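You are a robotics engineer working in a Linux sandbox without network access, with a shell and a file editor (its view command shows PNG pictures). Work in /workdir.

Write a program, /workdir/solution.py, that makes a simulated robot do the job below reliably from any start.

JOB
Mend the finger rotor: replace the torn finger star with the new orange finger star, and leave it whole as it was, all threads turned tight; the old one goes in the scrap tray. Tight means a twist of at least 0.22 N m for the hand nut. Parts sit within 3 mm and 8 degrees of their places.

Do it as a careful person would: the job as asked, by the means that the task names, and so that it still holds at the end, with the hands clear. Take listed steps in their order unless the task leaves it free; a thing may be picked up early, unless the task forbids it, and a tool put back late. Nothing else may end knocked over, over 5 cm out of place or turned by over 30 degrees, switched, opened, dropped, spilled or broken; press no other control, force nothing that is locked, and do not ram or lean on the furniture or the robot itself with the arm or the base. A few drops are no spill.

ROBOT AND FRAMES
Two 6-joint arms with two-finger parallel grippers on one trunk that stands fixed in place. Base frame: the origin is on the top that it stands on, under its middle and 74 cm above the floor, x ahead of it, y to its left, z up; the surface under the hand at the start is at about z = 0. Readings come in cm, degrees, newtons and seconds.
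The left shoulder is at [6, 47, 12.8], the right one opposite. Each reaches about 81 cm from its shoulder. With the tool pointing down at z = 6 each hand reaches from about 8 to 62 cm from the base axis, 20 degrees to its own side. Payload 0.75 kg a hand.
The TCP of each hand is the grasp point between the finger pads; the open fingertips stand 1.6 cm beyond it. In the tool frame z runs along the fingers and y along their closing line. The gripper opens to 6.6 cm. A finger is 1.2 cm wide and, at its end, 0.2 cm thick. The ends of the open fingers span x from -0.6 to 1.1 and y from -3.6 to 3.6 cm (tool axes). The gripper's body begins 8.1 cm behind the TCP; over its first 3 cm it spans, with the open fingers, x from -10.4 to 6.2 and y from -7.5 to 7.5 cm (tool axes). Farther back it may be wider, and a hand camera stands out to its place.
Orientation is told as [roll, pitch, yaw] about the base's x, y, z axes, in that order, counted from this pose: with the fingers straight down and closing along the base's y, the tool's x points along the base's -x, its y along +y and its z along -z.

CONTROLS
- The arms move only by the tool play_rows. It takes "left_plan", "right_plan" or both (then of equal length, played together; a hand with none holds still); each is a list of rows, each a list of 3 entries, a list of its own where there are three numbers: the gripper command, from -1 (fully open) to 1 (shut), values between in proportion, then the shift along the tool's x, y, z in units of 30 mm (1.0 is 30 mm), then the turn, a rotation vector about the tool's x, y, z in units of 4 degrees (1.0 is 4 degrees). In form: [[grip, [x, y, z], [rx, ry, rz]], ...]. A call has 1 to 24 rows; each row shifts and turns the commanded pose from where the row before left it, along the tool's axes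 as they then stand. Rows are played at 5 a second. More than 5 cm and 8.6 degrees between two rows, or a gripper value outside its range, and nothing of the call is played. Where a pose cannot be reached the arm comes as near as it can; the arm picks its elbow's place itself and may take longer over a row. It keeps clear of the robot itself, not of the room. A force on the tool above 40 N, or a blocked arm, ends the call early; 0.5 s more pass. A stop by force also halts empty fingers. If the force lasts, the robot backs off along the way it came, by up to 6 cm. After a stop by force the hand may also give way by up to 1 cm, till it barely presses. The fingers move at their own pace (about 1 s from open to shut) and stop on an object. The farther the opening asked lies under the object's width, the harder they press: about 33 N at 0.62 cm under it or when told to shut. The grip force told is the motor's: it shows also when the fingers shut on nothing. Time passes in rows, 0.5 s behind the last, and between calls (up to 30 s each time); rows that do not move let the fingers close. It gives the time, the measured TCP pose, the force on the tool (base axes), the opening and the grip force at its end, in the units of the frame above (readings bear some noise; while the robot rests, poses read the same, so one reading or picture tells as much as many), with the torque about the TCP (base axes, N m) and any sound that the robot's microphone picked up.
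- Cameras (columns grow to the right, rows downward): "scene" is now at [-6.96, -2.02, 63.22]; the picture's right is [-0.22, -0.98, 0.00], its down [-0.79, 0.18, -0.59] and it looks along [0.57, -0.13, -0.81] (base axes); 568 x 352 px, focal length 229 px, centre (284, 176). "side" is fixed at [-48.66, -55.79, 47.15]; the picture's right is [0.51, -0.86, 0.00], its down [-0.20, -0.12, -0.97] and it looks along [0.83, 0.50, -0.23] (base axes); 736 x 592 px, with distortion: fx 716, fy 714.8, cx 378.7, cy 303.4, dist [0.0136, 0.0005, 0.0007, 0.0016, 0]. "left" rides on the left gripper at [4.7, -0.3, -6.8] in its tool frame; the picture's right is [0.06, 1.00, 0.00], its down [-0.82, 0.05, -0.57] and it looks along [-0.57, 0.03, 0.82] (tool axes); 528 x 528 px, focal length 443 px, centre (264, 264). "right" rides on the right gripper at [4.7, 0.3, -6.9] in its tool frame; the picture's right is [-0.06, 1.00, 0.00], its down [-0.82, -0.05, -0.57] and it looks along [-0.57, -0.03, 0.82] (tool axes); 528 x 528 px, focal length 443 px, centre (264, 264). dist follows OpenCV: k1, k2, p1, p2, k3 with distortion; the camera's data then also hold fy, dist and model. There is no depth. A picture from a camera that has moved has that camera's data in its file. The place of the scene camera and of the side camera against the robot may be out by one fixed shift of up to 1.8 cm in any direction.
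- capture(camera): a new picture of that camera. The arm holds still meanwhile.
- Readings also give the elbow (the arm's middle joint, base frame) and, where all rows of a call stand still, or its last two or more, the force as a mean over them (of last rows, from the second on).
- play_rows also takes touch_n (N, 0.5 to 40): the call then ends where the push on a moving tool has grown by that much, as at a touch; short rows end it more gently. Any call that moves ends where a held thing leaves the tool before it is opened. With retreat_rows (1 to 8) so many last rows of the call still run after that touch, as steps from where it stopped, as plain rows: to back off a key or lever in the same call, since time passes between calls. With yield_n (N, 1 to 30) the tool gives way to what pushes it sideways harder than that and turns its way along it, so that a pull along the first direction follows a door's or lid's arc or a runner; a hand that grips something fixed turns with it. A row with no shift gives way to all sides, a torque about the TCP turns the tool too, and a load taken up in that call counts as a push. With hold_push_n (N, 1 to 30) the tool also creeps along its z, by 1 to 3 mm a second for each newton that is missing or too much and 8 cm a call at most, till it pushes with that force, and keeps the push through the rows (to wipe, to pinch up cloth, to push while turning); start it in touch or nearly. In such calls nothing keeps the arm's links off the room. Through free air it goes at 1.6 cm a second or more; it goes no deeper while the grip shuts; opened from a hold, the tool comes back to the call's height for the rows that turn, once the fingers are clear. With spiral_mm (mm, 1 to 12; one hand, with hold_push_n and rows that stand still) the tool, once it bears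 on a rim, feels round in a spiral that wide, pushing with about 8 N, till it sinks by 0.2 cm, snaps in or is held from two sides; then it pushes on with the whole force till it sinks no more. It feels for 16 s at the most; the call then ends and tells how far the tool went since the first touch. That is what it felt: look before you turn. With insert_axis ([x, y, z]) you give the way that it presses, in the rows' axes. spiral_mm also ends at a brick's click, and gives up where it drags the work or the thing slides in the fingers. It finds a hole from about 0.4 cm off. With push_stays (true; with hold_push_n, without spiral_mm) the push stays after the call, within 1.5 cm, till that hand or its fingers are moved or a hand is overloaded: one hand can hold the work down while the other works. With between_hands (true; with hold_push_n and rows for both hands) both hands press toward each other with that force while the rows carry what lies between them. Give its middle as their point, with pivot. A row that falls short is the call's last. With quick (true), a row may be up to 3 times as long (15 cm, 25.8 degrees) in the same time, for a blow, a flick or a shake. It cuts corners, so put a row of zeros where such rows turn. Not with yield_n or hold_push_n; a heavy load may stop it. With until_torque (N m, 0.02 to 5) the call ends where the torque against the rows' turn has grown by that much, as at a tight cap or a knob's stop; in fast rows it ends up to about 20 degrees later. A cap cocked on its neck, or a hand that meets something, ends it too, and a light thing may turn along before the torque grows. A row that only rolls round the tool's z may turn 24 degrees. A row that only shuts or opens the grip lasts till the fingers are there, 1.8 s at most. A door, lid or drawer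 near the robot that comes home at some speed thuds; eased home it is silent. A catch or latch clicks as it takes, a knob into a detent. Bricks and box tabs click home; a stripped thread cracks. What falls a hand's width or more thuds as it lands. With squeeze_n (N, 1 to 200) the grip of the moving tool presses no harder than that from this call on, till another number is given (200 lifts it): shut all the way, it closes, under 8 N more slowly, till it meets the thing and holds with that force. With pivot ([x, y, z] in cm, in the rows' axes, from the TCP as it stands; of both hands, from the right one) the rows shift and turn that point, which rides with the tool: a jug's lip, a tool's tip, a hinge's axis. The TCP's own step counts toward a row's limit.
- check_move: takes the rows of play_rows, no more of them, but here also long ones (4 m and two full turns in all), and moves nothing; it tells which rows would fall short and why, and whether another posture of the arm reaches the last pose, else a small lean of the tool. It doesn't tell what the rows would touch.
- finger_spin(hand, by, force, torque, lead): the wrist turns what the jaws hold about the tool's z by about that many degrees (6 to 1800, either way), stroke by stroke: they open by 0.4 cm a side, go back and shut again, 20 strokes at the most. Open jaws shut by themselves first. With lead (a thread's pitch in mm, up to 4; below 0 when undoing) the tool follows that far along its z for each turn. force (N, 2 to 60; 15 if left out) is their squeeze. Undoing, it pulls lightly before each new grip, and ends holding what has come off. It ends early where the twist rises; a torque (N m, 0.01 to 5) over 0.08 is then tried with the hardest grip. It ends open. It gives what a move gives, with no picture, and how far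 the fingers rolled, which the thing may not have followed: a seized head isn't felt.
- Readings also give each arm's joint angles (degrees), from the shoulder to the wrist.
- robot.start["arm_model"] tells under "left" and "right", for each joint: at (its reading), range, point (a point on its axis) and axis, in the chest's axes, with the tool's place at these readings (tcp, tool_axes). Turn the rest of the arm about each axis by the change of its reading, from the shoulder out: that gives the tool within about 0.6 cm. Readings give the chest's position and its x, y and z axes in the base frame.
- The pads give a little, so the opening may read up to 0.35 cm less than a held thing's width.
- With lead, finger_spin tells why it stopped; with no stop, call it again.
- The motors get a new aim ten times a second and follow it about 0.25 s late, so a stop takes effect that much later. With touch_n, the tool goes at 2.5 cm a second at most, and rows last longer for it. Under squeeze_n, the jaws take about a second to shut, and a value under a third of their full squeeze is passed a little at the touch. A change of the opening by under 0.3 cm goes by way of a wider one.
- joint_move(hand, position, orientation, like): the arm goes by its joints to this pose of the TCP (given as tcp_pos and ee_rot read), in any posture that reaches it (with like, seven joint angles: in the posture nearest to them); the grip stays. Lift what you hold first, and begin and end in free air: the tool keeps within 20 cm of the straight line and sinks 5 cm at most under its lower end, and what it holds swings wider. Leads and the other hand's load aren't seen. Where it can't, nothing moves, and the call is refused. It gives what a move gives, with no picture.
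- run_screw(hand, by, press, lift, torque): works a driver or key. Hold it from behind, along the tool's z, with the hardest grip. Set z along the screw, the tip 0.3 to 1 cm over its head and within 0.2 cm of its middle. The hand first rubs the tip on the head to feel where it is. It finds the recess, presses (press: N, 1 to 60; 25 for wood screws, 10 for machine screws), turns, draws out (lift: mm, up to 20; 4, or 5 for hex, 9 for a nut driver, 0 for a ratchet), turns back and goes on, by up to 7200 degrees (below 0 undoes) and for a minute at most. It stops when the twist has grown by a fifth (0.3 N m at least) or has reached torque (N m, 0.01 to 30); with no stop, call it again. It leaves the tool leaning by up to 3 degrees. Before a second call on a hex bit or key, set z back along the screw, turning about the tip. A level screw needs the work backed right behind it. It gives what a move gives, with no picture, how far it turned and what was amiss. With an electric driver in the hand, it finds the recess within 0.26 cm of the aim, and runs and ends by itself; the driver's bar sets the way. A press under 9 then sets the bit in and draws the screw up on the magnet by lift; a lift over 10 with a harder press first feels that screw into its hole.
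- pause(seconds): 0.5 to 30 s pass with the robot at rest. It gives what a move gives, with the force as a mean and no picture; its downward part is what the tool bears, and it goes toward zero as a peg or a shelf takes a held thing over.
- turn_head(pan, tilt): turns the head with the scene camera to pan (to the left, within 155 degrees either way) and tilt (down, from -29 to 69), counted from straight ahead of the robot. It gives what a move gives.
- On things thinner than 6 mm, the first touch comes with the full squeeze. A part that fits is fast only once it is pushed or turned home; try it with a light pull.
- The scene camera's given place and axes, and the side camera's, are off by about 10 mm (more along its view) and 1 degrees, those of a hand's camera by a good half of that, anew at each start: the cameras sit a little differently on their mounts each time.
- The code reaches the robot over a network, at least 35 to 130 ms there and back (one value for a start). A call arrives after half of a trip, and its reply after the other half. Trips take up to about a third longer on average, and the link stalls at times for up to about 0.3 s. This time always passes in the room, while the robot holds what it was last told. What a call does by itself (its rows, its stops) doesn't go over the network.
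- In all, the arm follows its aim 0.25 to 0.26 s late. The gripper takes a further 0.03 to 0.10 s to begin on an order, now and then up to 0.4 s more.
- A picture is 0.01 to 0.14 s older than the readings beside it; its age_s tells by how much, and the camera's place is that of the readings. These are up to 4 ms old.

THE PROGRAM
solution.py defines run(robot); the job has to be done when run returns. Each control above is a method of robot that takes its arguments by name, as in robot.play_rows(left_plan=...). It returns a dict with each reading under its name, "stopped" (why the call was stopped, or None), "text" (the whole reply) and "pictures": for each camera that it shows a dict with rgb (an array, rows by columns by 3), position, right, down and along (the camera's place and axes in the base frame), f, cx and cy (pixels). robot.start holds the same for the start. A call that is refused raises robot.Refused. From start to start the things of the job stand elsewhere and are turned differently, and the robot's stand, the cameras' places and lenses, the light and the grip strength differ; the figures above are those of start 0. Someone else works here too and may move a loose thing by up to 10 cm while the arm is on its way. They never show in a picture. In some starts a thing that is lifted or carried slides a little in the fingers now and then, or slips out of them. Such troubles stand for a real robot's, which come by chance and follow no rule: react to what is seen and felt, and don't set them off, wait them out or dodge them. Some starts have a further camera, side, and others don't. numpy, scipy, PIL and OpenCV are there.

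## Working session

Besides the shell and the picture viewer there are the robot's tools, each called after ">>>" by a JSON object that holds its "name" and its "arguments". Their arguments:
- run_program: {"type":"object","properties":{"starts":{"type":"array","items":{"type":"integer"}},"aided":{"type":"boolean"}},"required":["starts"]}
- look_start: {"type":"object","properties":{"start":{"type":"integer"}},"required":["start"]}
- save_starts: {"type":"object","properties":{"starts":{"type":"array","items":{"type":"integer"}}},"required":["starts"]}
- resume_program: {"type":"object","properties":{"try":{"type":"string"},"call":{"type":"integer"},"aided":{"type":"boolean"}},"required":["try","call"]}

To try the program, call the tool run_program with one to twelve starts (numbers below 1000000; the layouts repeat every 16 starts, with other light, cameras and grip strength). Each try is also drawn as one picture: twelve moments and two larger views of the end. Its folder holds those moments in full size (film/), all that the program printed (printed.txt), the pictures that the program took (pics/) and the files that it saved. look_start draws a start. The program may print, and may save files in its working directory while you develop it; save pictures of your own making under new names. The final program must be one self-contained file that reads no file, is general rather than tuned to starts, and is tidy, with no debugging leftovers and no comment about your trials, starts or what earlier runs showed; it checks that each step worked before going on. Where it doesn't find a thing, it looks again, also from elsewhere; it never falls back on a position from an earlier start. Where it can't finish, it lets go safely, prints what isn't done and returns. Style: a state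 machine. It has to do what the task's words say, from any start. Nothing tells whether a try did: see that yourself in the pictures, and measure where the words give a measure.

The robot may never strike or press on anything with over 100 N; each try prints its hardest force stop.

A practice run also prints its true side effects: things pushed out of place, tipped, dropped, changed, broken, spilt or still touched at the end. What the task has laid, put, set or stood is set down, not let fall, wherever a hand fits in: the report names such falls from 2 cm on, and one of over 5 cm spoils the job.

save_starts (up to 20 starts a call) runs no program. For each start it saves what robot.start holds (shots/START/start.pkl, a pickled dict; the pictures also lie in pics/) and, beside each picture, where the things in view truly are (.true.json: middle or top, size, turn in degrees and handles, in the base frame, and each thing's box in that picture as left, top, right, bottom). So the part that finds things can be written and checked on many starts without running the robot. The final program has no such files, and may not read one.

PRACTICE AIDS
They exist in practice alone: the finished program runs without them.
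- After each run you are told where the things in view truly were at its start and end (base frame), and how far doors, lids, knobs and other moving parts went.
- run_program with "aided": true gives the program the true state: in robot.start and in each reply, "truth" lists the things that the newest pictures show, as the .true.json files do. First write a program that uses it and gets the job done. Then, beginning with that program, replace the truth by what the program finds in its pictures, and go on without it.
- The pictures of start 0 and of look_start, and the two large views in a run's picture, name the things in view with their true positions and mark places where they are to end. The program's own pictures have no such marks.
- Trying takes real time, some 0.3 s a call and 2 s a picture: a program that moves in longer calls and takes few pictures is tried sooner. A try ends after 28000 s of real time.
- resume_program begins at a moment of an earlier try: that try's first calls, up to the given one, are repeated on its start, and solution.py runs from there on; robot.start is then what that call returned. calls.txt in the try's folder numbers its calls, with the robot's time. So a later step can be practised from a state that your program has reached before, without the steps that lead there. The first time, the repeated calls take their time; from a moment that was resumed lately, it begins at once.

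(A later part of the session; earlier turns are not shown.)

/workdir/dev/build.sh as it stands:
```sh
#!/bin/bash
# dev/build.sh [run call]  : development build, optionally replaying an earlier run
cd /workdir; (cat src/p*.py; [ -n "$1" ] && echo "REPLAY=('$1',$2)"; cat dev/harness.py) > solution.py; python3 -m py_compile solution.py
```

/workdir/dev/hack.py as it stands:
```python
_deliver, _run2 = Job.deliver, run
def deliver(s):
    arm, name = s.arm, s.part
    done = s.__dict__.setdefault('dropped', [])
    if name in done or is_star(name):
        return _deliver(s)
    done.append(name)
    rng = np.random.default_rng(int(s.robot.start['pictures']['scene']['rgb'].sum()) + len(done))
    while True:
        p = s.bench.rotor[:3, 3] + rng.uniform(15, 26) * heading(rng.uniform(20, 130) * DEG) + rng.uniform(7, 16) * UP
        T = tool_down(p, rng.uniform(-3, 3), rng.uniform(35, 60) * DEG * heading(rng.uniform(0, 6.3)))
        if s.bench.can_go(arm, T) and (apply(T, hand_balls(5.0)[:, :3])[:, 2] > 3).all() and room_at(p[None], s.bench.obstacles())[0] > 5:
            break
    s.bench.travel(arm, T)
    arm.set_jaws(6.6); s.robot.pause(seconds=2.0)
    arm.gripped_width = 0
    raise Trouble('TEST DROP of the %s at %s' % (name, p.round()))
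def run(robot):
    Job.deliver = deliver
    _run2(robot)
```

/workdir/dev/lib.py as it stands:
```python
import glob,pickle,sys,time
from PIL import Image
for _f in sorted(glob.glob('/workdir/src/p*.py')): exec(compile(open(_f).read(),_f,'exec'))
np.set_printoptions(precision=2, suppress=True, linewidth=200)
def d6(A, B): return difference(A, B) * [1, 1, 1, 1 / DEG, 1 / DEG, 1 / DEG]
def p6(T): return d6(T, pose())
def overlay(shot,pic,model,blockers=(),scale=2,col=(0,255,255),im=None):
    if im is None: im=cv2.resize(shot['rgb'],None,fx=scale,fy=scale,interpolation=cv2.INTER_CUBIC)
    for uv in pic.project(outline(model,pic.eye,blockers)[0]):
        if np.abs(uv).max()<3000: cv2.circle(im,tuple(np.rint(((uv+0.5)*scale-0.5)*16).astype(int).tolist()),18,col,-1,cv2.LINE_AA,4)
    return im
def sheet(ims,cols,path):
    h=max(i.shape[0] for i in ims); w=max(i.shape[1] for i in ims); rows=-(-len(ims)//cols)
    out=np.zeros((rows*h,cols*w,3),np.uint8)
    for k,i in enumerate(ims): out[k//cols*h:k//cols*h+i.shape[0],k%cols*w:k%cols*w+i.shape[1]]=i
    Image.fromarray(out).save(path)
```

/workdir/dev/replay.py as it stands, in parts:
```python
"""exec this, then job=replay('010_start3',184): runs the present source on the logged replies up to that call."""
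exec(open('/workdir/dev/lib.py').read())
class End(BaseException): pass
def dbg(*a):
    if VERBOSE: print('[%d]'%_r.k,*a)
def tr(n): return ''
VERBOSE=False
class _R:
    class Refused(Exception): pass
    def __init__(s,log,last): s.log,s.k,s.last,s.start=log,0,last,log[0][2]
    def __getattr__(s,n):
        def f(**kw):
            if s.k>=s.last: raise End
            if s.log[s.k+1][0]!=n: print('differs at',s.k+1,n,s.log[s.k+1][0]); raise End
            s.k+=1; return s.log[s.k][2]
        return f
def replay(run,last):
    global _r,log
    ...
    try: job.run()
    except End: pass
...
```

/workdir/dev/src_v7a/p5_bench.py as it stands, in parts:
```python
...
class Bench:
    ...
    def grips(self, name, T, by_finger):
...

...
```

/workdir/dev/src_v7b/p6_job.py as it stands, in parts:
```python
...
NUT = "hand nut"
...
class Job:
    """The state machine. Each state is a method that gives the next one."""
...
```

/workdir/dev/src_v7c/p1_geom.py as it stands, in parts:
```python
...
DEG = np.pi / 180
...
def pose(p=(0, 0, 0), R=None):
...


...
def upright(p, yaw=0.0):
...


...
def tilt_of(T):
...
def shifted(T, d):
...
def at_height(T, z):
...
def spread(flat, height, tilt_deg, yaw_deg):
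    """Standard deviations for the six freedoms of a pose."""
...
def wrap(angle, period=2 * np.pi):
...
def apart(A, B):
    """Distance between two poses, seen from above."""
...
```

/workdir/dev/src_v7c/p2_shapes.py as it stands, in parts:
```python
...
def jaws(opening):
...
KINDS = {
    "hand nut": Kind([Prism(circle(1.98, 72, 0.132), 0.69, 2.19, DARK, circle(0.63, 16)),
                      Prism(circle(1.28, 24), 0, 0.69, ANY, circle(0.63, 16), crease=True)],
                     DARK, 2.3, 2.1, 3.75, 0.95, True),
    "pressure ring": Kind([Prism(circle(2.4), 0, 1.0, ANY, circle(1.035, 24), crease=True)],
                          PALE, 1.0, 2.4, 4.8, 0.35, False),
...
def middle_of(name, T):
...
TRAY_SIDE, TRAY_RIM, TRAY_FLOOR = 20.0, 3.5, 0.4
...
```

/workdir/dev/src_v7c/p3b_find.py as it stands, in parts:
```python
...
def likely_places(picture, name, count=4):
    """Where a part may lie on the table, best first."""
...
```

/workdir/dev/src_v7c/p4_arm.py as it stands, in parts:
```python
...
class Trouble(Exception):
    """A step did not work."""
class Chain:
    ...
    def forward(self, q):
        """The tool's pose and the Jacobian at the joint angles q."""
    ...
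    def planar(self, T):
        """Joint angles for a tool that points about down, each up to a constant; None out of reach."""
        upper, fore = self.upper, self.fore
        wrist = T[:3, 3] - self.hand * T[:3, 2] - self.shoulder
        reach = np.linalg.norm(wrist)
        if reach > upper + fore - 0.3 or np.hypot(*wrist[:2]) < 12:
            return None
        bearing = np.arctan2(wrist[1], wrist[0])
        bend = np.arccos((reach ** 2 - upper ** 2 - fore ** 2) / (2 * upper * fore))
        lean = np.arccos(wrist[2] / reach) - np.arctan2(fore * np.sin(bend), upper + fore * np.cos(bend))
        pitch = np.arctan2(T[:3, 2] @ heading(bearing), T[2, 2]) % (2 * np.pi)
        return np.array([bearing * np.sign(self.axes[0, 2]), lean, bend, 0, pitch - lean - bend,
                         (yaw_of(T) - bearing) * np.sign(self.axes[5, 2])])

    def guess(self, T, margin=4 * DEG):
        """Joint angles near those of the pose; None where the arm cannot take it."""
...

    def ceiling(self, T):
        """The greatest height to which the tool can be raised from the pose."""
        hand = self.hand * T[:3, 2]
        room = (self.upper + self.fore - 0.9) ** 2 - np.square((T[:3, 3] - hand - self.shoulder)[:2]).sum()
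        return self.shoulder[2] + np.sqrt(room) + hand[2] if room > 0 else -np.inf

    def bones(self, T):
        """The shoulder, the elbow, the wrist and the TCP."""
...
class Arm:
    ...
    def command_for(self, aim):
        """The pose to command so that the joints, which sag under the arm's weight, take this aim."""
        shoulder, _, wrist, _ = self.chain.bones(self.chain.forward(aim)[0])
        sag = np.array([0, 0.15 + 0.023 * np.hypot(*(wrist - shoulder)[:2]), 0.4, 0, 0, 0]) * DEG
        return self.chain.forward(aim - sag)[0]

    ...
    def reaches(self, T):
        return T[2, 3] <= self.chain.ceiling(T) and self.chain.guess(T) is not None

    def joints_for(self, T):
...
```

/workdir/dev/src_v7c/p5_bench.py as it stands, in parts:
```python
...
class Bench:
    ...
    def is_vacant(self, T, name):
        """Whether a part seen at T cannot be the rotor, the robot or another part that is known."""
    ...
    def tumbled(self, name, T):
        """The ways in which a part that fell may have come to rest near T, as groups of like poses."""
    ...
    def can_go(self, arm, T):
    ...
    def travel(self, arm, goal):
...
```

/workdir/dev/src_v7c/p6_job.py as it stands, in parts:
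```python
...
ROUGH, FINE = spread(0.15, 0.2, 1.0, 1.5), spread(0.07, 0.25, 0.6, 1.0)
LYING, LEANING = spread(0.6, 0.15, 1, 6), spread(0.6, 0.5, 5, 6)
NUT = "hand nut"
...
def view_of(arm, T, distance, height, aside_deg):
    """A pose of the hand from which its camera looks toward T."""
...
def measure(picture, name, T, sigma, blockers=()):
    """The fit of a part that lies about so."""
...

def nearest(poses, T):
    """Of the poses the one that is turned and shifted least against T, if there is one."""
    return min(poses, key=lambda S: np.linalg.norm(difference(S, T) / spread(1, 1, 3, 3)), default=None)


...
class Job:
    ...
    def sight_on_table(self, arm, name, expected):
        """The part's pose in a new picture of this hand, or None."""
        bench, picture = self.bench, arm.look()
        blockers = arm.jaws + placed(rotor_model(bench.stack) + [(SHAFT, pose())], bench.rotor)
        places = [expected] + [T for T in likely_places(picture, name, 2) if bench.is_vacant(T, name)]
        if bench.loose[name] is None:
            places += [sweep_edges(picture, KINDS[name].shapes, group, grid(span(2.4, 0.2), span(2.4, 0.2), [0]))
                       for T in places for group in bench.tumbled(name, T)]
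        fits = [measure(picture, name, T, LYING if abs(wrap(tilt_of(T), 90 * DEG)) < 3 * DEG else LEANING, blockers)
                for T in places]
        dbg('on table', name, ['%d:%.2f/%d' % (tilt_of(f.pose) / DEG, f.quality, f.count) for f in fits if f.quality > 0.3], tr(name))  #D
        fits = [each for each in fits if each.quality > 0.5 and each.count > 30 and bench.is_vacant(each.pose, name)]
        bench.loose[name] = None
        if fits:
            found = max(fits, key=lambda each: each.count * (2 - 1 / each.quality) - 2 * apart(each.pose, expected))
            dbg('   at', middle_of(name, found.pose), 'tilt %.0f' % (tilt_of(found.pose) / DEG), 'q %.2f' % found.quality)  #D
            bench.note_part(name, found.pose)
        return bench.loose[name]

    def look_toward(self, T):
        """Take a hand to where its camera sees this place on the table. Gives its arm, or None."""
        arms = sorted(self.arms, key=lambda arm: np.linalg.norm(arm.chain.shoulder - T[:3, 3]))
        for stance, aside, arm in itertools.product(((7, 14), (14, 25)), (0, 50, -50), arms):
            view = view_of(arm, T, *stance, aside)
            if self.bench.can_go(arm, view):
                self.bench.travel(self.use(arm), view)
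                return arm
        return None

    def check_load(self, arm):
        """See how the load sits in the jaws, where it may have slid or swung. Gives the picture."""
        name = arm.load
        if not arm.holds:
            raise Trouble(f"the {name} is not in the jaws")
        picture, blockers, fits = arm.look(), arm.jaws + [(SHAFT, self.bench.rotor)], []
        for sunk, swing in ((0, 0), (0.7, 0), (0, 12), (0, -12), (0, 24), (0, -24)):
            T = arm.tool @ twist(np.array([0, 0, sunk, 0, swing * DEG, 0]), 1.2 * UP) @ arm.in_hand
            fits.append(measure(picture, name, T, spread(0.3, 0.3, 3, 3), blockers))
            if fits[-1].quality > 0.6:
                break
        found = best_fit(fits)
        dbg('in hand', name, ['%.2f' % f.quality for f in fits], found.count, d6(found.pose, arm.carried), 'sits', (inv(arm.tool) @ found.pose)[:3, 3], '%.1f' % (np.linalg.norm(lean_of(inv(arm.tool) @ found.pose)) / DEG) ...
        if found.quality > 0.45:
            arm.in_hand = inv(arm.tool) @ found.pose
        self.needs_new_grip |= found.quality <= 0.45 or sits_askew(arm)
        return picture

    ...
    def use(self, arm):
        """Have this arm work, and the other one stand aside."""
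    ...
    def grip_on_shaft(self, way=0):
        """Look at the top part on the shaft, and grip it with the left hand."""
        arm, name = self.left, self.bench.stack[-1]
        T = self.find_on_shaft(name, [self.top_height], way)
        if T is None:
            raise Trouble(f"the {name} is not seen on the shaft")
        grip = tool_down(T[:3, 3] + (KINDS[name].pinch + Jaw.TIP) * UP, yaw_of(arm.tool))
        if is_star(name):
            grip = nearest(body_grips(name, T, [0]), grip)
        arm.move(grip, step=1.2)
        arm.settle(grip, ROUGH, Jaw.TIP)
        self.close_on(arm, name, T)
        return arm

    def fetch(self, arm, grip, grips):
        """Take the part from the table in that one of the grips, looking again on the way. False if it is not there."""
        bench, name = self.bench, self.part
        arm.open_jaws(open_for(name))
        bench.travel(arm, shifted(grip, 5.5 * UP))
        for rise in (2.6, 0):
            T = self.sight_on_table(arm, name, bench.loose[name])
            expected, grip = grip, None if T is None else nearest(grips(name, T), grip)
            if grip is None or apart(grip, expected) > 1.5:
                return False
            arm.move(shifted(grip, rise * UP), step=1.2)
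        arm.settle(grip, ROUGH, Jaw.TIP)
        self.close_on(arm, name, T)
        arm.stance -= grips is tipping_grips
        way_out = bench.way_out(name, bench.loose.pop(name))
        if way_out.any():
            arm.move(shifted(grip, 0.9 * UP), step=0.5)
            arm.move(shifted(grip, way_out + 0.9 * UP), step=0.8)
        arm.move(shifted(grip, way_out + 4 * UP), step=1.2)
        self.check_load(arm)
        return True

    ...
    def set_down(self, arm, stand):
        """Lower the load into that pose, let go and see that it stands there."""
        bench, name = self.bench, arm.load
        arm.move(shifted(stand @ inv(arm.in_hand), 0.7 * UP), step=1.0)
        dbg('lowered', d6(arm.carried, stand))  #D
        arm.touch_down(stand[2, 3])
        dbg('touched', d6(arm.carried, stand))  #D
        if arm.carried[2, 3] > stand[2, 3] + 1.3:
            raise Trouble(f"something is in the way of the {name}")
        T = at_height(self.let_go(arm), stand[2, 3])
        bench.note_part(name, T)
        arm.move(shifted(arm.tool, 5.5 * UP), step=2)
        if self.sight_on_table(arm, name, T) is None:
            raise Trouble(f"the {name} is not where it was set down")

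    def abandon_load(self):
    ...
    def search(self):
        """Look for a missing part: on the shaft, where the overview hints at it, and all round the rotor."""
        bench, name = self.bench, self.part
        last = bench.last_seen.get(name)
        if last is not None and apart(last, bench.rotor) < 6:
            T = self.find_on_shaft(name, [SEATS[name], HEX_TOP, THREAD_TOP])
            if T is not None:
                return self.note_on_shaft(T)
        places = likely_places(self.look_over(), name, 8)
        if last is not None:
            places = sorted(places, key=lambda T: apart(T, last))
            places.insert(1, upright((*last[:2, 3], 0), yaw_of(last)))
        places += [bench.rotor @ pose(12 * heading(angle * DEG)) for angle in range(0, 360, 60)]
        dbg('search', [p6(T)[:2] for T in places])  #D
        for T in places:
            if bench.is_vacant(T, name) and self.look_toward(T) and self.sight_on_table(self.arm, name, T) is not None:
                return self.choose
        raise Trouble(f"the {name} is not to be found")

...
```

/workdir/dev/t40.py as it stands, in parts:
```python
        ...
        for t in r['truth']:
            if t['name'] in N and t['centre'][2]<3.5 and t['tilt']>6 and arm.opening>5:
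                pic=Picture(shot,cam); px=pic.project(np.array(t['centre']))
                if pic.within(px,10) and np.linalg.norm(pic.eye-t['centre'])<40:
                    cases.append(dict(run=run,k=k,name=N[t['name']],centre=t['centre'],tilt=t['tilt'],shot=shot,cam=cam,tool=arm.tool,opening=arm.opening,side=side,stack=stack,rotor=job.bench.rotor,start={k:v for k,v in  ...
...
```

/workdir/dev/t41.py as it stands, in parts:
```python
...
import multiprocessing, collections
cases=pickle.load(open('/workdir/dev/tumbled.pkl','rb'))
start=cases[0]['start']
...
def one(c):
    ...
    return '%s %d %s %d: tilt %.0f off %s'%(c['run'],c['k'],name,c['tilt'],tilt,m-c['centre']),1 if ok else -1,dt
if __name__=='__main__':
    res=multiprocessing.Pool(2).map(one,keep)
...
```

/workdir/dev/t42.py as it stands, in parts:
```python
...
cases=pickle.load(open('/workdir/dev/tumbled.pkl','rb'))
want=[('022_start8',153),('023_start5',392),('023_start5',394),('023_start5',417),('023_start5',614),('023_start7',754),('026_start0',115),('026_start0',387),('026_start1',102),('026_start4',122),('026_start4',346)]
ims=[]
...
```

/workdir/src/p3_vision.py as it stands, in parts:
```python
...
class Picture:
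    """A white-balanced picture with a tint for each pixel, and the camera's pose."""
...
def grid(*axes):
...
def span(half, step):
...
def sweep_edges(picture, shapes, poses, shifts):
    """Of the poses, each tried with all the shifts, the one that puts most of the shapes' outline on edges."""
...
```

View /workdir/dev/v38.png

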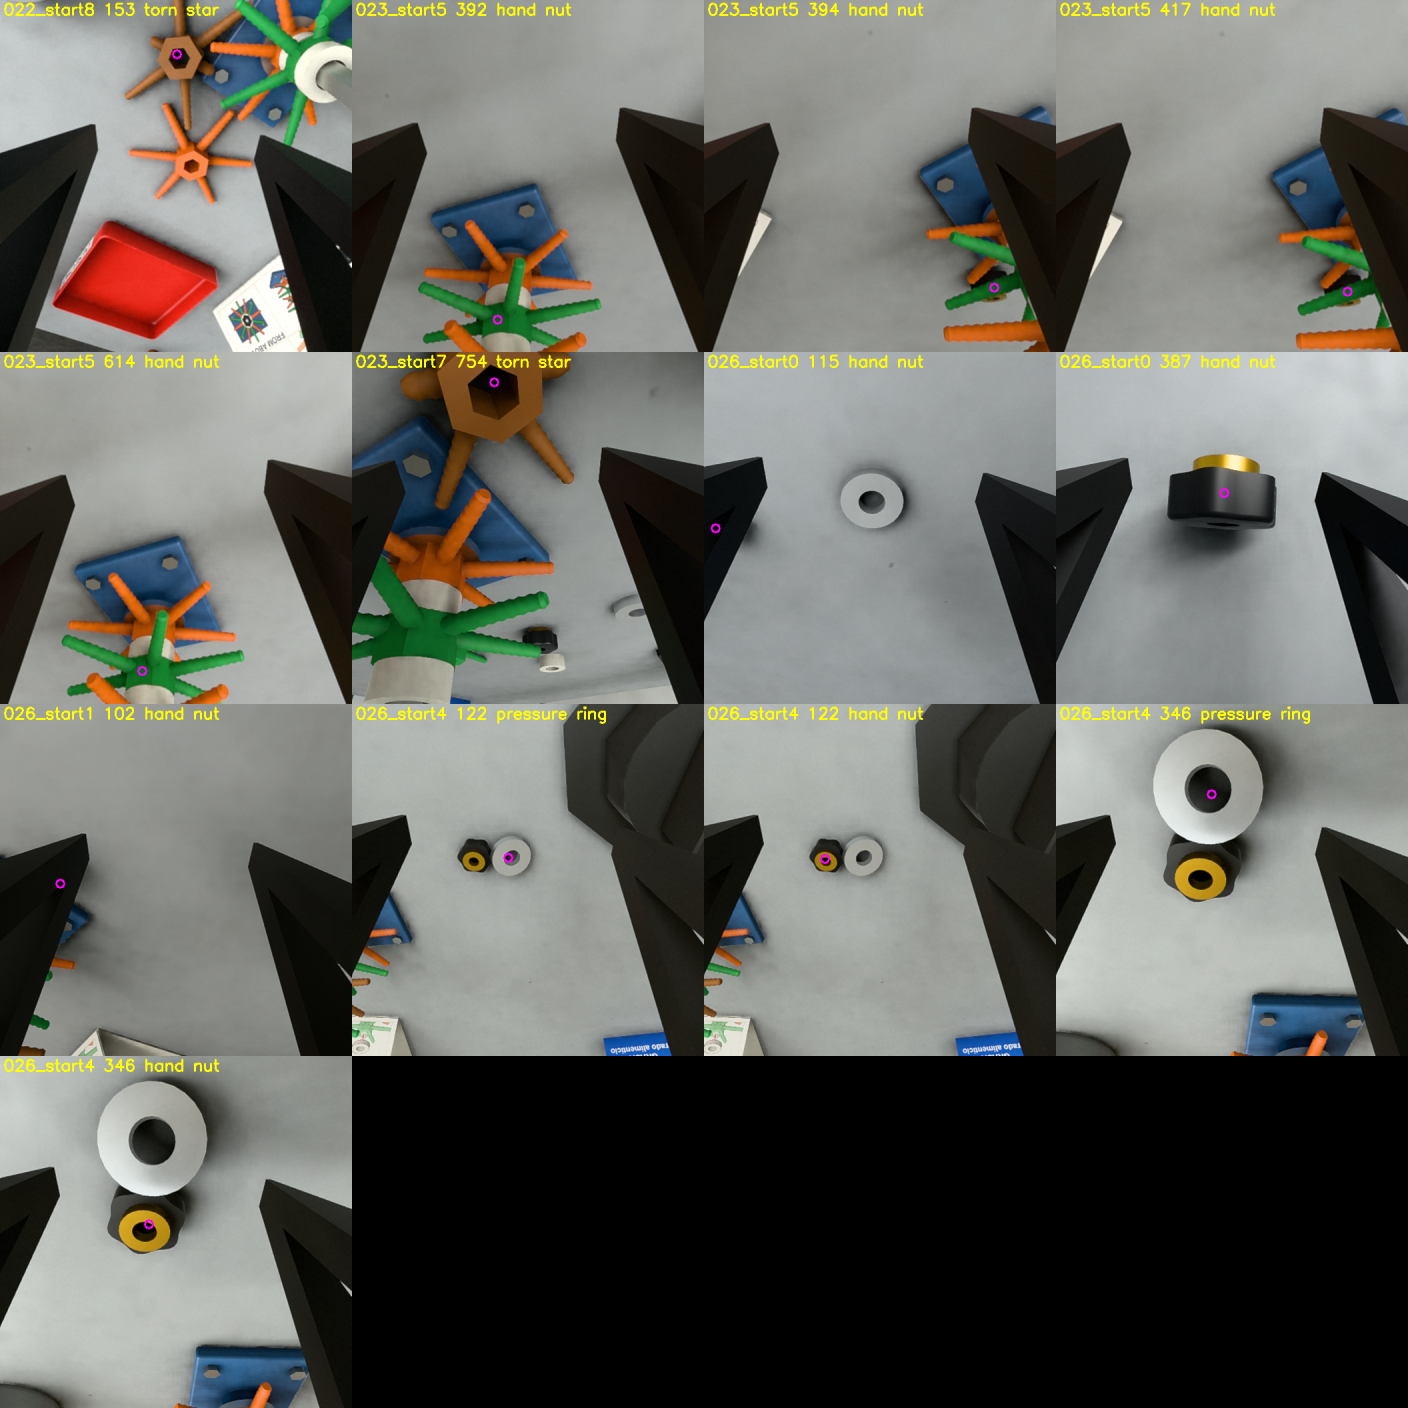

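```bash
cd /workdir && cat > dev/t43.py <<'E'
exec(open('/workdir/dev/t41.py').read().split("if __name__")[0])
VERBOSE=True
class _r: k=0
ims=[]
for c in cases:
    if (c['run'],c['k'],c['name']) in [('026_start0',387,NUT),('026_start4',346,'pressure ring')]:
        print(one(c))
        job=Job(R); b=job.bench; b.rotor=c['rotor']; name=c['name']; pic=Picture(c['shot'],c['cam'])
        exp=upright((*c['centre'][:2],0),0)
        for g in b.tumbled(name,exp):
            T=sweep_edges(pic,KINDS[name].shapes,g,grid(span(2.4, 0.2), span(2.4, 0.2), [0]))
            for sg in (LYING,LEANING,spread(.6,.5,10,10)):
                f=measure(pic,name,T,sg,[(jaws(c['opening']),c['tool'])])
                print(len(g),middle_of(name,T),T[:3,2],'%.2f'%f.quality,f.count,middle_of(name,f.pose)-c['centre'],'%.0f'%(tilt_of(f.pose)/DEG))
            ims.append(overlay(c['shot'],pic,[(KINDS[name].shapes,T)],scale=1)[0:330,100:430])
sheet(ims,5,'dev/v38.png')
E
python3 dev/t43.py
```

```text
[0] on table hand nut ['89:0.44/47', '89:0.44/47'] 
('026_start0 387 hand nut 90: none', 0, 1.3026413917541504)
1 [25.6  34.6   1.15] [0. 0. 1.] 0.17 16 [ 0.16  0.55 -0.99] 0
1 [25.6  34.6   1.15] [0. 0. 1.] 0.16 17 [ 0.12  0.53 -1.09] 1
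1 [25.6  34.6   1.15] [0. 0. 1.] 0.15 15 [ 0.15  0.54 -1.04] 1
1 [25.4  34.2   1.15] [ 0. -0. -1.] 0.19 25 [-0.28 -0.08 -0.95] 180
1 [25.4  34.2   1.15] [ 0. -0. -1.] 0.15 20 [-0.1   0.07 -0.35] 179
1 [25.4  34.2   1.15] [ 0. -0. -1.] 0.21 28 [0.1  0.07 0.42] 166
30 [25.6 34.2  2.1] [0.5  0.87 0.  ] 0.44 47 [0.04 0.15 0.15] 89
30 [25.6 34.2  2.1] [0.5  0.87 0.  ] 0.57 64 [0.05 0.14 0.17] 89
30 [25.6 34.2  2.1] [0.5  0.87 0.  ] 0.59 67 [0.05 0.14 0.17] 89
[0] on table pressure ring ['90:0.35/16'] 
('026_start4 346 pressure ring 159: none', 0, 0.6717302799224854)
1 [14.8 29.6  0.5] [0. 0. 1.] 0.26 24 [-0.24  0.15 -0.78] 0
1 [14.8 29.6  0.5] [0. 0. 1.] 0.71 61 [-0.13  0.26 -0.09] 7
1 [14.8 29.6  0.5] [0. 0. 1.] 0.99 71 [-0.13  0.22 -0.05] 19
30 [16.  28.   2.4] [ 0.98 -0.21  0.  ] 0.15 15 [ 0.92 -1.47  1.1 ] 90
30 [16.  28.   2.4] [ 0.98 -0.21  0.  ] 0.18 18 [ 1.14 -1.2   0.99] 85
30 [16.  28.   2.4] [ 0.98 -0.21  0.  ] 0.25 12 [ 1.19 -1.22  1.01] 82
```

View /workdir/dev/v38.png

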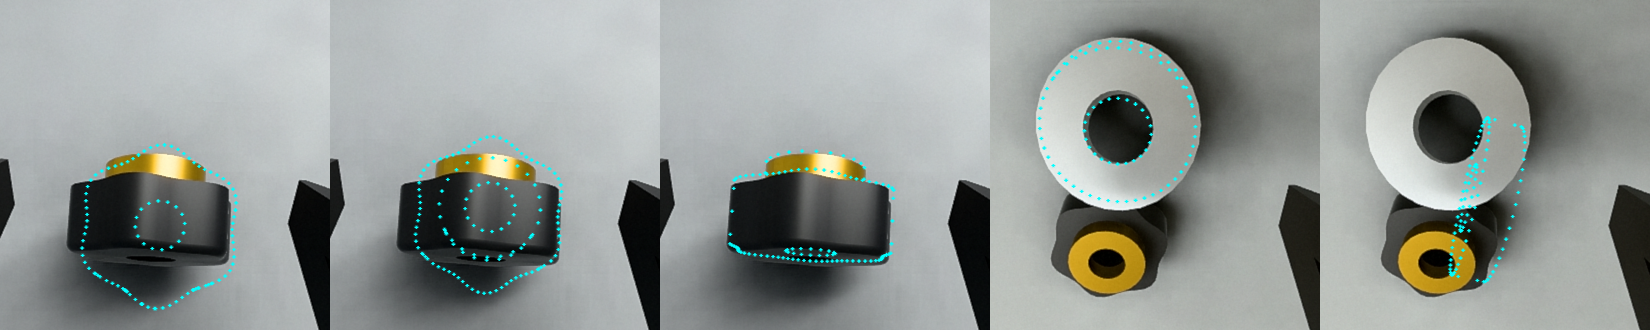

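```bash
cd /workdir && python3 - <<'E'
p='src/p6_job.py'; s=open(p).read()
s=s.replace("LYING, LEANING = spread(0.6, 0.15, 1, 6), spread(0.6, 0.5, 5, 6)","LYING, LEANING = spread(0.6, 0.15, 1, 6), spread(0.6, 0.5, 10, 10)")
s=s.replace('''def nearest(poses, T):''','''def measure_on_table(picture, name, T, blockers):
    """The same for a loose part, which is taken to lean otherwise only where the picture clearly says so."""
    lying, leaning = (measure(picture, name, T, sigma, blockers) for sigma in (LYING, LEANING))
    return leaning if leaning.quality > lying.quality + 0.1 else lying


def nearest(poses, T):''')
s=s.replace('''        fits = [measure(picture, name, T, LYING if abs(wrap(tilt_of(T), 90 * DEG)) < 3 * DEG else LEANING, blockers)
                for T in places]
''','''        fits = [measure_on_table(picture, name, T, blockers) for T in places]
''')
open(p,'w').write(s)
E
export OMP_NUM_THREADS=1; python3 dev/t41.py
sed -e "s/t\['tilt'\]>6/t['tilt']<2/" -e "s/tumbled.pkl/flat.pkl/" -e "s/np.linalg.norm(pic.eye-t\['centre'\])<40/np.linalg.norm(pic.eye-t['centre'])<20 and np.linalg.norm(px-(264,200))<200/" -e "s/print(run,len.*/print(run,len(cases)-n0,end=' ',flush=True)/" dev/t40.py > dev/t40b.py; python3 dev/t40b.py
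```

```text
WRONG 022_start8 153 torn star 11: tilt 0 off [ 8.06 -9.32 -0.62]
-- 023_start5 392 hand nut 163: none
-- 023_start5 417 hand nut 163: none
-- 023_start5 614 hand nut 163: none
-- 023_start7 754 torn star 11: none
-- 026_start0 115 hand nut 180: none
-- 026_start1 102 hand nut 90: none
Counter({1: 76, 0: 6, -1: 1}) mean time 2.5
022_start0 0 022_start1 0 022_start2 0 022_start4 0 022_start5 0 022_start6 0 022_start7 0 022_start8 0 023_start0 12 023_start104 24 023_start2 2 023_start5 23 023_start6 23 023_start7 4 024_start0 25 024_start2 18 024_start4 24 024_start5 5 024_start6 21 024_start7 26 024_start8 21 024_start9 25 differs at 1 turn_head play_rows
no cal 025_start0
026_start0 21 026_start1 0 026_start2 13 026_start4 20 
```

```bash
cd /workdir && cat > dev/t44.py <<'E'
"""flat parts: lying against leaning fits"""
exec(open('/workdir/dev/replay.py').read())
import multiprocessing, collections
cases=pickle.load(open('/workdir/dev/flat.pkl','rb'))
def one(c):
    name=c['name']; pic=Picture(c['shot'],c['cam']); bl=[(jaws(c['opening']),c['tool'])]
    z=c['centre'][2]-(1.2 if name==NUT else KINDS[name].height/2); z=0 if z<0.2 else TRAY_FLOOR
    Ts=[at_height(T,z) for T in likely_places(pic,name,3) if np.linalg.norm(T[:2,3]-c['centre'][:2])<2]
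    if not Ts: return None
    a,b=(measure(pic,name,Ts[0],s,bl) for s in (LYING,LEANING))
    return name,a.quality,b.quality,tilt_of(b.pose)/DEG,b.pose[2,3]-z,apart(a.pose,b.pose),c['run'],c['k']
if __name__=='__main__':
    res=[r for r in multiprocessing.Pool(2).map(one,cases) if r]
    for n in KINDS:
        x=np.array([r[1:6] for r in res if r[0]==n]); print(n,len(x),'lying q',np.percentile(x[:,0],[0,10,50]),'gain',np.percentile(x[:,1]-x[:,0],[50,90,100]),'tilt',np.percentile(x[:,2],[50,90,100]))
    for r in res:
        if r[2]>r[1]+0.1: print(r[0],np.array(r[1:6]),r[6:])
E
export OMP_NUM_THREADS=1; python3 dev/t44.py
```

```text
hand nut 37 lying q [0.73 0.8  0.86] gain [0.04 0.07 0.1 ] tilt [1.5  2.04 2.17]
pressure ring 36 lying q [0.89 0.92 0.97] gain [0.   0.   0.01] tilt [0.23 0.46 0.55]
green star 41 lying q [0.9  0.92 0.96] gain [0.   0.01 0.01] tilt [0.24 0.41 0.53]
spacer 44 lying q [0.9  0.95 0.99] gain [0.   0.   0.01] tilt [0.35 0.65 0.81]
torn star 65 lying q [0.89 0.93 0.97] gain [0.   0.01 0.02] tilt [0.25 0.45 0.79]
new star 84 lying q [0.87 0.91 0.97] gain [0.   0.01 0.02] tilt [0.25 0.44 0.61]
```

```bash
cd /workdir && python3 - <<'E'
p='src/p4_arm.py'; s=open(p).read()
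s=s.replace('''        if reach > upper + fore - 0.3 or np.hypot(*wrist[:2]) < 12:
            return None
''','''        if reach > upper + fore - 0.3 or self.stretch(T) < 9:
            return None
''')
s=s.replace('''    def ceiling(self, T):
        """The greatest height to which the tool can be raised from the pose."""
        hand = self.hand * T[:3, 2]
        room = (self.upper + self.fore - 0.9) ** 2 - np.square((T[:3, 3] - hand - self.shoulder)[:2]).sum()
        return self.shoulder[2] + np.sqrt(room) + hand[2] if room > 0 else -np.inf
''','''    def stretch(self, T):
        """How far the wrist is from the shoulder, seen from above."""
        return np.hypot(*(T[:3, 3] - self.hand * T[:3, 2] - self.shoulder)[:2])

    def ceiling(self, T):
        """The greatest height to which the tool can be raised from the pose."""
        room = (self.upper + self.fore - 0.9) ** 2 - self.stretch(T) ** 2
        return self.shoulder[2] + np.sqrt(room) + self.hand * T[2, 2] if room > 0 else -np.inf
''')
s=s.replace('''        return T[2, 3] <= self.chain.ceiling(T) and self.chain.guess(T) is not None
''','''        """Whether the arm can take the pose, with some margin."""
        chain = self.chain
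        return T[2, 3] <= chain.ceiling(T) and chain.stretch(T) > 14 and chain.guess(T) is not None
''')
s=s.replace('''        shoulder, _, wrist, _ = self.chain.bones(self.chain.forward(aim)[0])
        sag = np.array([0, 0.15 + 0.023 * np.hypot(*(wrist - shoulder)[:2]), 0.4, 0, 0, 0]) * DEG
''','''        sag = np.array([0, 0.15 + 0.023 * self.chain.stretch(self.chain.forward(aim)[0]), 0.4, 0, 0, 0]) * DEG
''')
open(p,'w').write(s)

p='src/p6_job.py'; s=open(p).read()
old=s[s.index('    def look_toward(self, T):'):s.index('    def check_load(self, arm):')]
s=s.replace(old,'''    def look_for(self, name, T):
        """Take a hand to where its camera sees this place on the table. Gives whether the part is seen from there."""
        arms = sorted(self.arms, key=lambda arm: np.linalg.norm(arm.chain.shoulder - T[:3, 3]))
        for stance, aside, arm in itertools.product(((7, 14), (14, 25)), (0, 50, -50), arms):
            view = view_of(arm, T, *stance, aside)
            if self.bench.can_go(arm, view):
                self.bench.travel(self.use(arm), view)
                return self.sight_on_table(arm, name, T) is not None
        return False

''')
s=s.replace('''            if bench.is_vacant(T, name) and self.look_toward(T) and self.sight_on_table(self.arm, name, T) is not None:
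''','''            if bench.is_vacant(T, name) and self.look_for(name, T):
''')
s=s.replace('''        if self.sight_on_table(arm, name, T) is None:
            raise Trouble(f"the {name} is not where it was set down")
''','''        if self.sight_on_table(arm, name, T) is None and not self.look_for(name, T):
            raise Trouble(f"the {name} is not where it was set down")
''')
s=s.replace('''        """Take the part from the table in that one of the grips, looking again on the way. False if it is not there."""
''','''        """Take the part from the table in that one of the grips, looking again on the way. False if it has shifted."""
''')
s=s.replace('''            expected, grip = grip, None if T is None else nearest(grips(name, T), grip)
''','''            if T is None:
                raise Trouble(f"the {name} is not where it was last seen")
            expected, grip = grip, nearest(grips(name, T), grip)
''')
open(p,'w').write(s)
E
cat dev/t11.py | head -70; cat dev/t37.py
```

```text
"""dry run of the planning: the real state machine with perfect arms and eyes"""
exec(open('/workdir/dev/lib.py').read())
import warnings; warnings.simplefilter('error',RuntimeWarning)
class R:
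    class Refused(Exception): pass
def dbg(*a): pass
def tr(n): return ''
def put(arm,T): arm.q=arm.aim=arm.joints_for(T)
Arm.move=lambda s,T,step=0: put(s,T)
Arm.glide=lambda s,ps: [put(s,T) for T in ps[-1:]]
Arm.settle=lambda *a,**k: None
def _jaws(s,o): s.opening=max(o,KINDS[job.part].width)
Arm.set_jaws=_jaws
Arm.touch_down=lambda s,h: s.carry_to(h,1)
class Dry(Job):
    def look_over(s): s.stand_aside()
    def overviews(s): yield pic
    def sight_on_table(s,arm,name,T): s.bench.note_part(name,T); return T
    def sight_on_shaft(s,arm,name,h): return s.bench.rotor@pose(h[0]*UP)
    def sight_rotor(s,*a): return s.bench.rotor
    def check_load(s,arm): s.needs_new_grip|=sits_askew(arm)
    def unscrew(s): s.lift_off_shaft(s.grip_on_shaft(way=1)); return s.deliver
    def screw_on(s): s.offer_to_shaft(s.arm,-1); s.let_go(s.arm); s.arm.move(at_height(s.arm.tool,CLEAR_OF_SHAFT)); s.bench.stack.append(NUT); s.tight=True; return s.choose
    def set_down(s,arm,st):
        out.append('%s %s>%d,%d'%(arm.load[:3],arm.side[0],*st[:2,3].round())); Job.set_down(s,arm,st)
    def pick_up(s):
        if HEM and s.part==HEM[0] and not hasattr(s,'hemmed'):
            s.hemmed=1; G=s.bench.loose.get(HEM[1],s.bench.rotor); s.bench.note_part(s.part,at_height(G@pose(float(HEM[2])*heading(float(HEM[3])*DEG)),0)); out.append('HEM %s'%[round(s.bench.best_grip(a,s.part,s.bench.loose[s.part])[0],1) for a in s.arms])
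        if s.part in('new star','torn star'): out.append('get %s %s'%(s.part[:3],['%.1f'%s.bench.best_grip(a,s.part,s.bench.loose[s.part])[0] for a in s.arms]))
        return Job.pick_up(s)
    def survey(s): return s.choose
_print=print
import os; HEM=os.environ.get('HEM','').split(',') if os.environ.get('HEM') else None
for s in sys.argv[1:]:
    s,*mv=s.split(':'); s=int(s)
    r=R(); r.start=d=pickle.load(open(f'shots/{s}/start.pkl','rb')); pic=Picture(d['pictures']['scene'],Picture.told_pose(d['pictures']['scene']))
    job=Dry(r); b=job.bench
    f=find_rotor(pic); rot=pose((23.5,0 if s==3 else 5,0))
    f2=fit(pic,rotor_model(TORN),shifted(rot,f[:3,3]-rot[:3,3]),spread(1.5,1.5,1,1),(3,2,2),height=8)
    pic.camera=rot@inv(f2.pose)@pic.camera; b.rotor=rot; b.tray=find_tray(pic); b.leaflet=find_leaflet(pic); b.map_clutter(pic); b.note_part('new star',likely_places(pic,'new star')[0])
    if mv: b.note_part('new star',shifted(b.loose['new star'],(*map(float,mv),0)))
    out=['new at %d,%d'%tuple(b.loose['new star'][:2,3].round())]; t=time.time()
    print=lambda *a: out.append(' '.join(map(str,a))[:60].replace('The rotor is mended, its nut is tight and the torn star lies','OK'))
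    job.run()
    _print(s,' | '.join(o for o in out if HEM or o[:3] not in('han','pre','gre','spa')).replace("'",''),'%.1f'%(time.time()-t),flush=True)
"""dry run of the planning: the real state machine with perfect arms and eyes"""
exec(open('/workdir/dev/lib.py').read())
import warnings; warnings.simplefilter('error',RuntimeWarning)
class R:
    class Refused(Exception): pass
def dbg(*a): pass
def tr(n): return ''
def put(arm,T): arm.q=arm.aim=arm.joints_for(T)
Arm.move=lambda s,T,step=0: put(s,T)
Arm.glide=lambda s,ps: [put(s,T) for T in ps[-1:]]
Arm.settle=lambda *a,**k: None
def _jaws(s,o): s.opening=o if o>3.9 else s.gripped_width
Arm.set_jaws=_jaws
Arm.touch_down=lambda s,h: s.carry_to(h,1)
class Dry(Job):
    def look_over(s): s.stand_aside()
    def overviews(s): yield pic
    def sight_on_table(s,arm,name,T): s.bench.note_part(name,T); return T
    def sight_on_shaft(s,arm,name,h): return s.bench.rotor@pose(h[0]*UP)
    def sight_rotor(s,*a): return s.bench.rotor
    def check_load(s,arm): s.needs_new_grip|=sits_askew(arm)
    def unscrew(s): s.lift_off_shaft(s.grip_on_shaft(way=1)); return s.deliver
    def screw_on(s): s.offer_to_shaft(s.arm,-1); s.let_go(s.arm); s.arm.move(at_height(s.arm.tool,CLEAR_OF_SHAFT)); s.bench.stack.append(NUT); s.tight=True; return s.choose
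    def set_down(s,arm,st):
        out.append('%s %s>%d,%d'%(arm.load[:3],arm.side[0],*st[:2,3].round())); Job.set_down(s,arm,st)
    def pick_up(s):
        if HEM and s.part==HEM[0] and not hasattr(s,'hemmed'):
            s.hemmed=1; G=s.bench.loose.get(HEM[1],s.bench.rotor); s.bench.note_part(s.part,at_height(G@pose(float(HEM[2])*heading(float(HEM[3])*DEG)),0)); out.append('HEM %s'%[round(s.bench.best_grip(a,s.part,s.bench.loose[s.part])[0],1) for a in s.arms])
        if s.part in('new star','torn star'): out.append('get %s %s'%(s.part[:3],['%.1f'%s.bench.best_grip(a,s.part,s.bench.loose[s.part])[0] for a in s.arms]))
        return Job.pick_up(s)
    def survey(s): return s.choose
    def search(s): out.append("SEARCH")
_print=print
import os; HEM=os.environ.get('HEM','').split(',') if os.environ.get('HEM') else None

name,tilt,seed=sys.argv[1],float(sys.argv[2]),int(sys.argv[3]); rng=np.random.default_rng(seed)
_put=put
def put(arm,T):
    _put(arm,T); qs.append(arm.q/DEG)
Arm.glide=lambda s,ps: [put(s,T) for T in ps]
for it in range(int(sys.argv[4])):
    s=int(rng.integers(16))
    r=R(); r.start=d=pickle.load(open(f'shots/{s}/start.pkl','rb')); pic=Picture(d['pictures']['scene'],Picture.told_pose(d['pictures']['scene']))
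    job=Dry(r); b=job.bench; qs=[]; job.arm=job.left
    f=find_rotor(pic); rot=pose((23.5,0 if s==3 else 5,0))
    f2=fit(pic,rotor_model(TORN),shifted(rot,f[:3,3]-rot[:3,3]),spread(1.5,1.5,1,1),(3,2,2),height=8)
    pic.camera=rot@inv(f2.pose)@pic.camera; b.rotor=rot; b.tray=find_tray(pic); b.leaflet=find_leaflet(pic); b.map_clutter(pic); b.note_part('new star',likely_places(pic,'new star')[0]); del b.loose['new star']
    k=MENDED.index(name) if name in MENDED else 0; b.stack=MENDED[:k]; job.top_height=SEATS[b.stack[-1]] if k else None
    b.loose['torn star']=b.tray@pose(.4*UP)
    for n,p in zip(MENDED[::-1],((27,26),(14.5,25),(34,22),(38,37),(52,20))):
        if n not in b.stack and n!=name: b.note_part(n,pose((*p,0)))
    while True:
        p=rot[:3,3]+rng.uniform(9,25)*heading(rng.uniform(-40,160)*DEG)
        if room_at(p[None],b.obstacles(name))[0]>KINDS[name].radius-1 : break
    b.note_part(name,resting(name,p,turn(rng.uniform(0,6.3)*UP)@turn((0,tilt*DEG,0))))
    out=['%d,%d'%tuple(p[:2].round())]; t=time.time()
    print=lambda *a: out.append(' '.join(map(str,a))[:70].replace('The rotor is mended, its nut is tight and the torn star lies in the sc','OK'))
    job.run(); qs=np.array(qs)
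    _print(s,' | '.join(out[:9]).replace("'",''),'q3 %d q4 %d dq %d'%(abs(qs[:,3]).max(),qs[:,4].min(),np.abs(np.diff(qs[:,3])).max()),'%.1f'%(time.time()-t),flush=True)
```

```bash
cd /workdir && export OMP_NUM_THREADS=1; (python3 dev/t11.py 0 1 2 3 4 5 6 7 > /tmp/a.txt 2>&1 &  python3 dev/t11.py 8 9 10 11 12 13 14 15 > /tmp/b.txt 2>&1; wait); cat /tmp/a.txt /tmp/b.txt | cut -c1-230;  (python3 dev/t37.py 'hand nut' 180 1 8 > /tmp/a.txt 2>&1 &  python3 dev/t37.py 'hand nut' 90 2 8 > /tmp/b.txt 2>&1; wait); cat /tmp/a.txt /tmp/b.txt | cut -c1-200
```

```text
0 new at 33,-9 | tor l>12,-10 | get tor [2.8, 2.4] | tor r>30,-35 | get new [-4.3, 2.7] | new r>12,-10 | get new [2.7, 2.6] | OK 5.5
1 new at 23,-9 | tor l>39,42 | get new [-1.5, 2.0] | new r>12,-10 | get new [2.5, 2.9] | get tor [2.8, -inf] | tor l>12,-10 | get tor [2.6, 1.8] | tor r>29,-35 | OK 7.1
2 new at 23,-14 | tor l>39,42 | get new [-inf, 2.9] | new r>12,-10 | get new [2.5, 2.9] | get tor [2.8, -inf] | tor l>12,-10 | get tor [2.6, 1.8] | tor r>30,-35 | OK 7.0
3 new at 35,-7 | tor l>10,10 | get tor [1.6, 1.3] | tor r>29,-40 | get new [-inf, -0.3] | new r>41,0 | get new [0.2, 0.3] | new l>45,31 | get new [3.0, -inf] | OK 13.2
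4 new at 16,-12 | tor l>39,0 | get tor [2.6, 2.8] | tor r>30,-35 | get new [0.2, 2.9] | new r>12,-10 | get new [2.5, 2.9] | OK 6.2
5 new at 21,-10 | tor l>39,42 | get new [-1.1, 1.4] | new r>12,-10 | get new [2.7, 2.6] | get tor [3.0, -inf] | tor l>12,-10 | get tor [2.6, 1.8] | tor r>30,-35 | OK 7.4
6 new at 37,-12 | tor l>11,-10 | get tor [2.1, 1.6] | tor r>29,-35 | get new [-3.4, 2.9] | new r>12,-10 | get new [2.5, 2.9] | OK 6.0
7 new at 31,-9 | tor l>12,-10 | get tor [2.8, 2.4] | tor r>30,-35 | get new [-7.6, 2.5] | new r>12,-10 | get new [2.5, 2.9] | OK 5.6
8 new at 23,-10 | tor l>39,42 | get new [-3.4, 2.0] | new r>12,-10 | get new [2.7, 2.6] | get tor [3.0, -inf] | tor l>12,-10 | get tor [2.6, 1.8] | tor r>29,-35 | OK 7.2
9 new at 34,-7 | tor l>12,-10 | get tor [2.8, 2.4] | tor r>29,-35 | get new [-4.8, 1.5] | new r>12,-10 | get new [2.5, 2.9] | OK 5.7
10 new at 37,1 | tor l>12,-10 | get tor [2.8, 2.4] | tor r>30,-35 | get new [1.1, -0.2] | OK 5.0
11 new at 34,-14 | tor l>12,-10 | get tor [2.8, 2.4] | tor r>29,-35 | get new [-inf, 2.9] | new r>12,-10 | get new [2.5, 2.9] | OK 5.4
12 new at 36,-8 | tor l>12,-10 | get tor [2.8, 2.4] | tor r>30,-35 | get new [-0.7, 2.6] | new r>12,-10 | get new [2.5, 2.9] | OK 5.6
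13 new at 32,-15 | tor l>12,-10 | get tor [2.8, 2.4] | tor r>29,-35 | get new [-inf, 3.0] | new r>12,-10 | get new [2.5, 2.9] | OK 5.4
14 new at 17,-13 | tor l>39,42 | get new [0.3, 3.0] | new r>12,-10 | get new [2.5, 2.9] | get tor [2.8, -inf] | tor l>12,-10 | get tor [2.6, 1.8] | tor r>29,-35 | OK 7.3
15 new at 36,-3 | tor l>12,-10 | get tor [2.8, 2.4] | tor r>29,-35 | get new [-6.1, 2.2] | new r>12,-10 | get new [2.5, 2.9] | OK 5.7
7 47,0 | han l>30,26 | han l>31,26 | OK q3 70 q4 34 dq 10 8.5
8 33,15 | han l>30,26 | han l>31,26 | OK q3 70 q4 38 dq 10 8.3
4 38,-5 | han r>23,-15 | han r>12,-9 | OK q3 71 q4 20 dq 14 7.7
6 39,13 | han l>30,26 | han l>31,26 | OK q3 70 q4 26 dq 11 8.3
1 39,1 | han l>30,26 | han l>31,26 | OK q3 70 q4 40 dq 10 8.4
4 35,8 | han l>30,26 | han l>31,26 | OK q3 70 q4 48 dq 10 8.6
0 8,12 | han l>30,26 | han l>31,26 | OK q3 70 q4 39 dq 11 8.4
4 31,24 | han l>30,26 | han l>31,26 | OK q3 70 q4 48 dq 10 8.3
13 16,17 | han l>22,29 | han l>31,26 | OK q3 70 q4 18 dq 11 7.8
4 18,23 | han l>31,26 | OK q3 70 q4 34 dq 11 5.9
14 23,18 | han l>27,25 | han l>31,26 | OK q3 70 q4 16 dq 13 7.8
0 31,13 | han l>24,31 | han l>31,22 | OK q3 66 q4 41 dq 10 8.5
15 6,14 | han l>28,29 | han l>31,22 | OK q3 66 q4 50 dq 6 7.8
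6 39,4 | han l>30,28 | han l>31,22 | OK q3 66 q4 31 dq 12 8.2
9 14,26 | han l>28,29 | han l>31,26 | OK q3 70 q4 48 dq 9 7.9
8 37,24 | han l>26,31 | han l>31,26 | OK q3 70 q4 49 dq 7 7.9
```

```bash
cd /workdir && dev/build.sh && cat dev/hack.py >> solution.py
```

```text
(no output)
```

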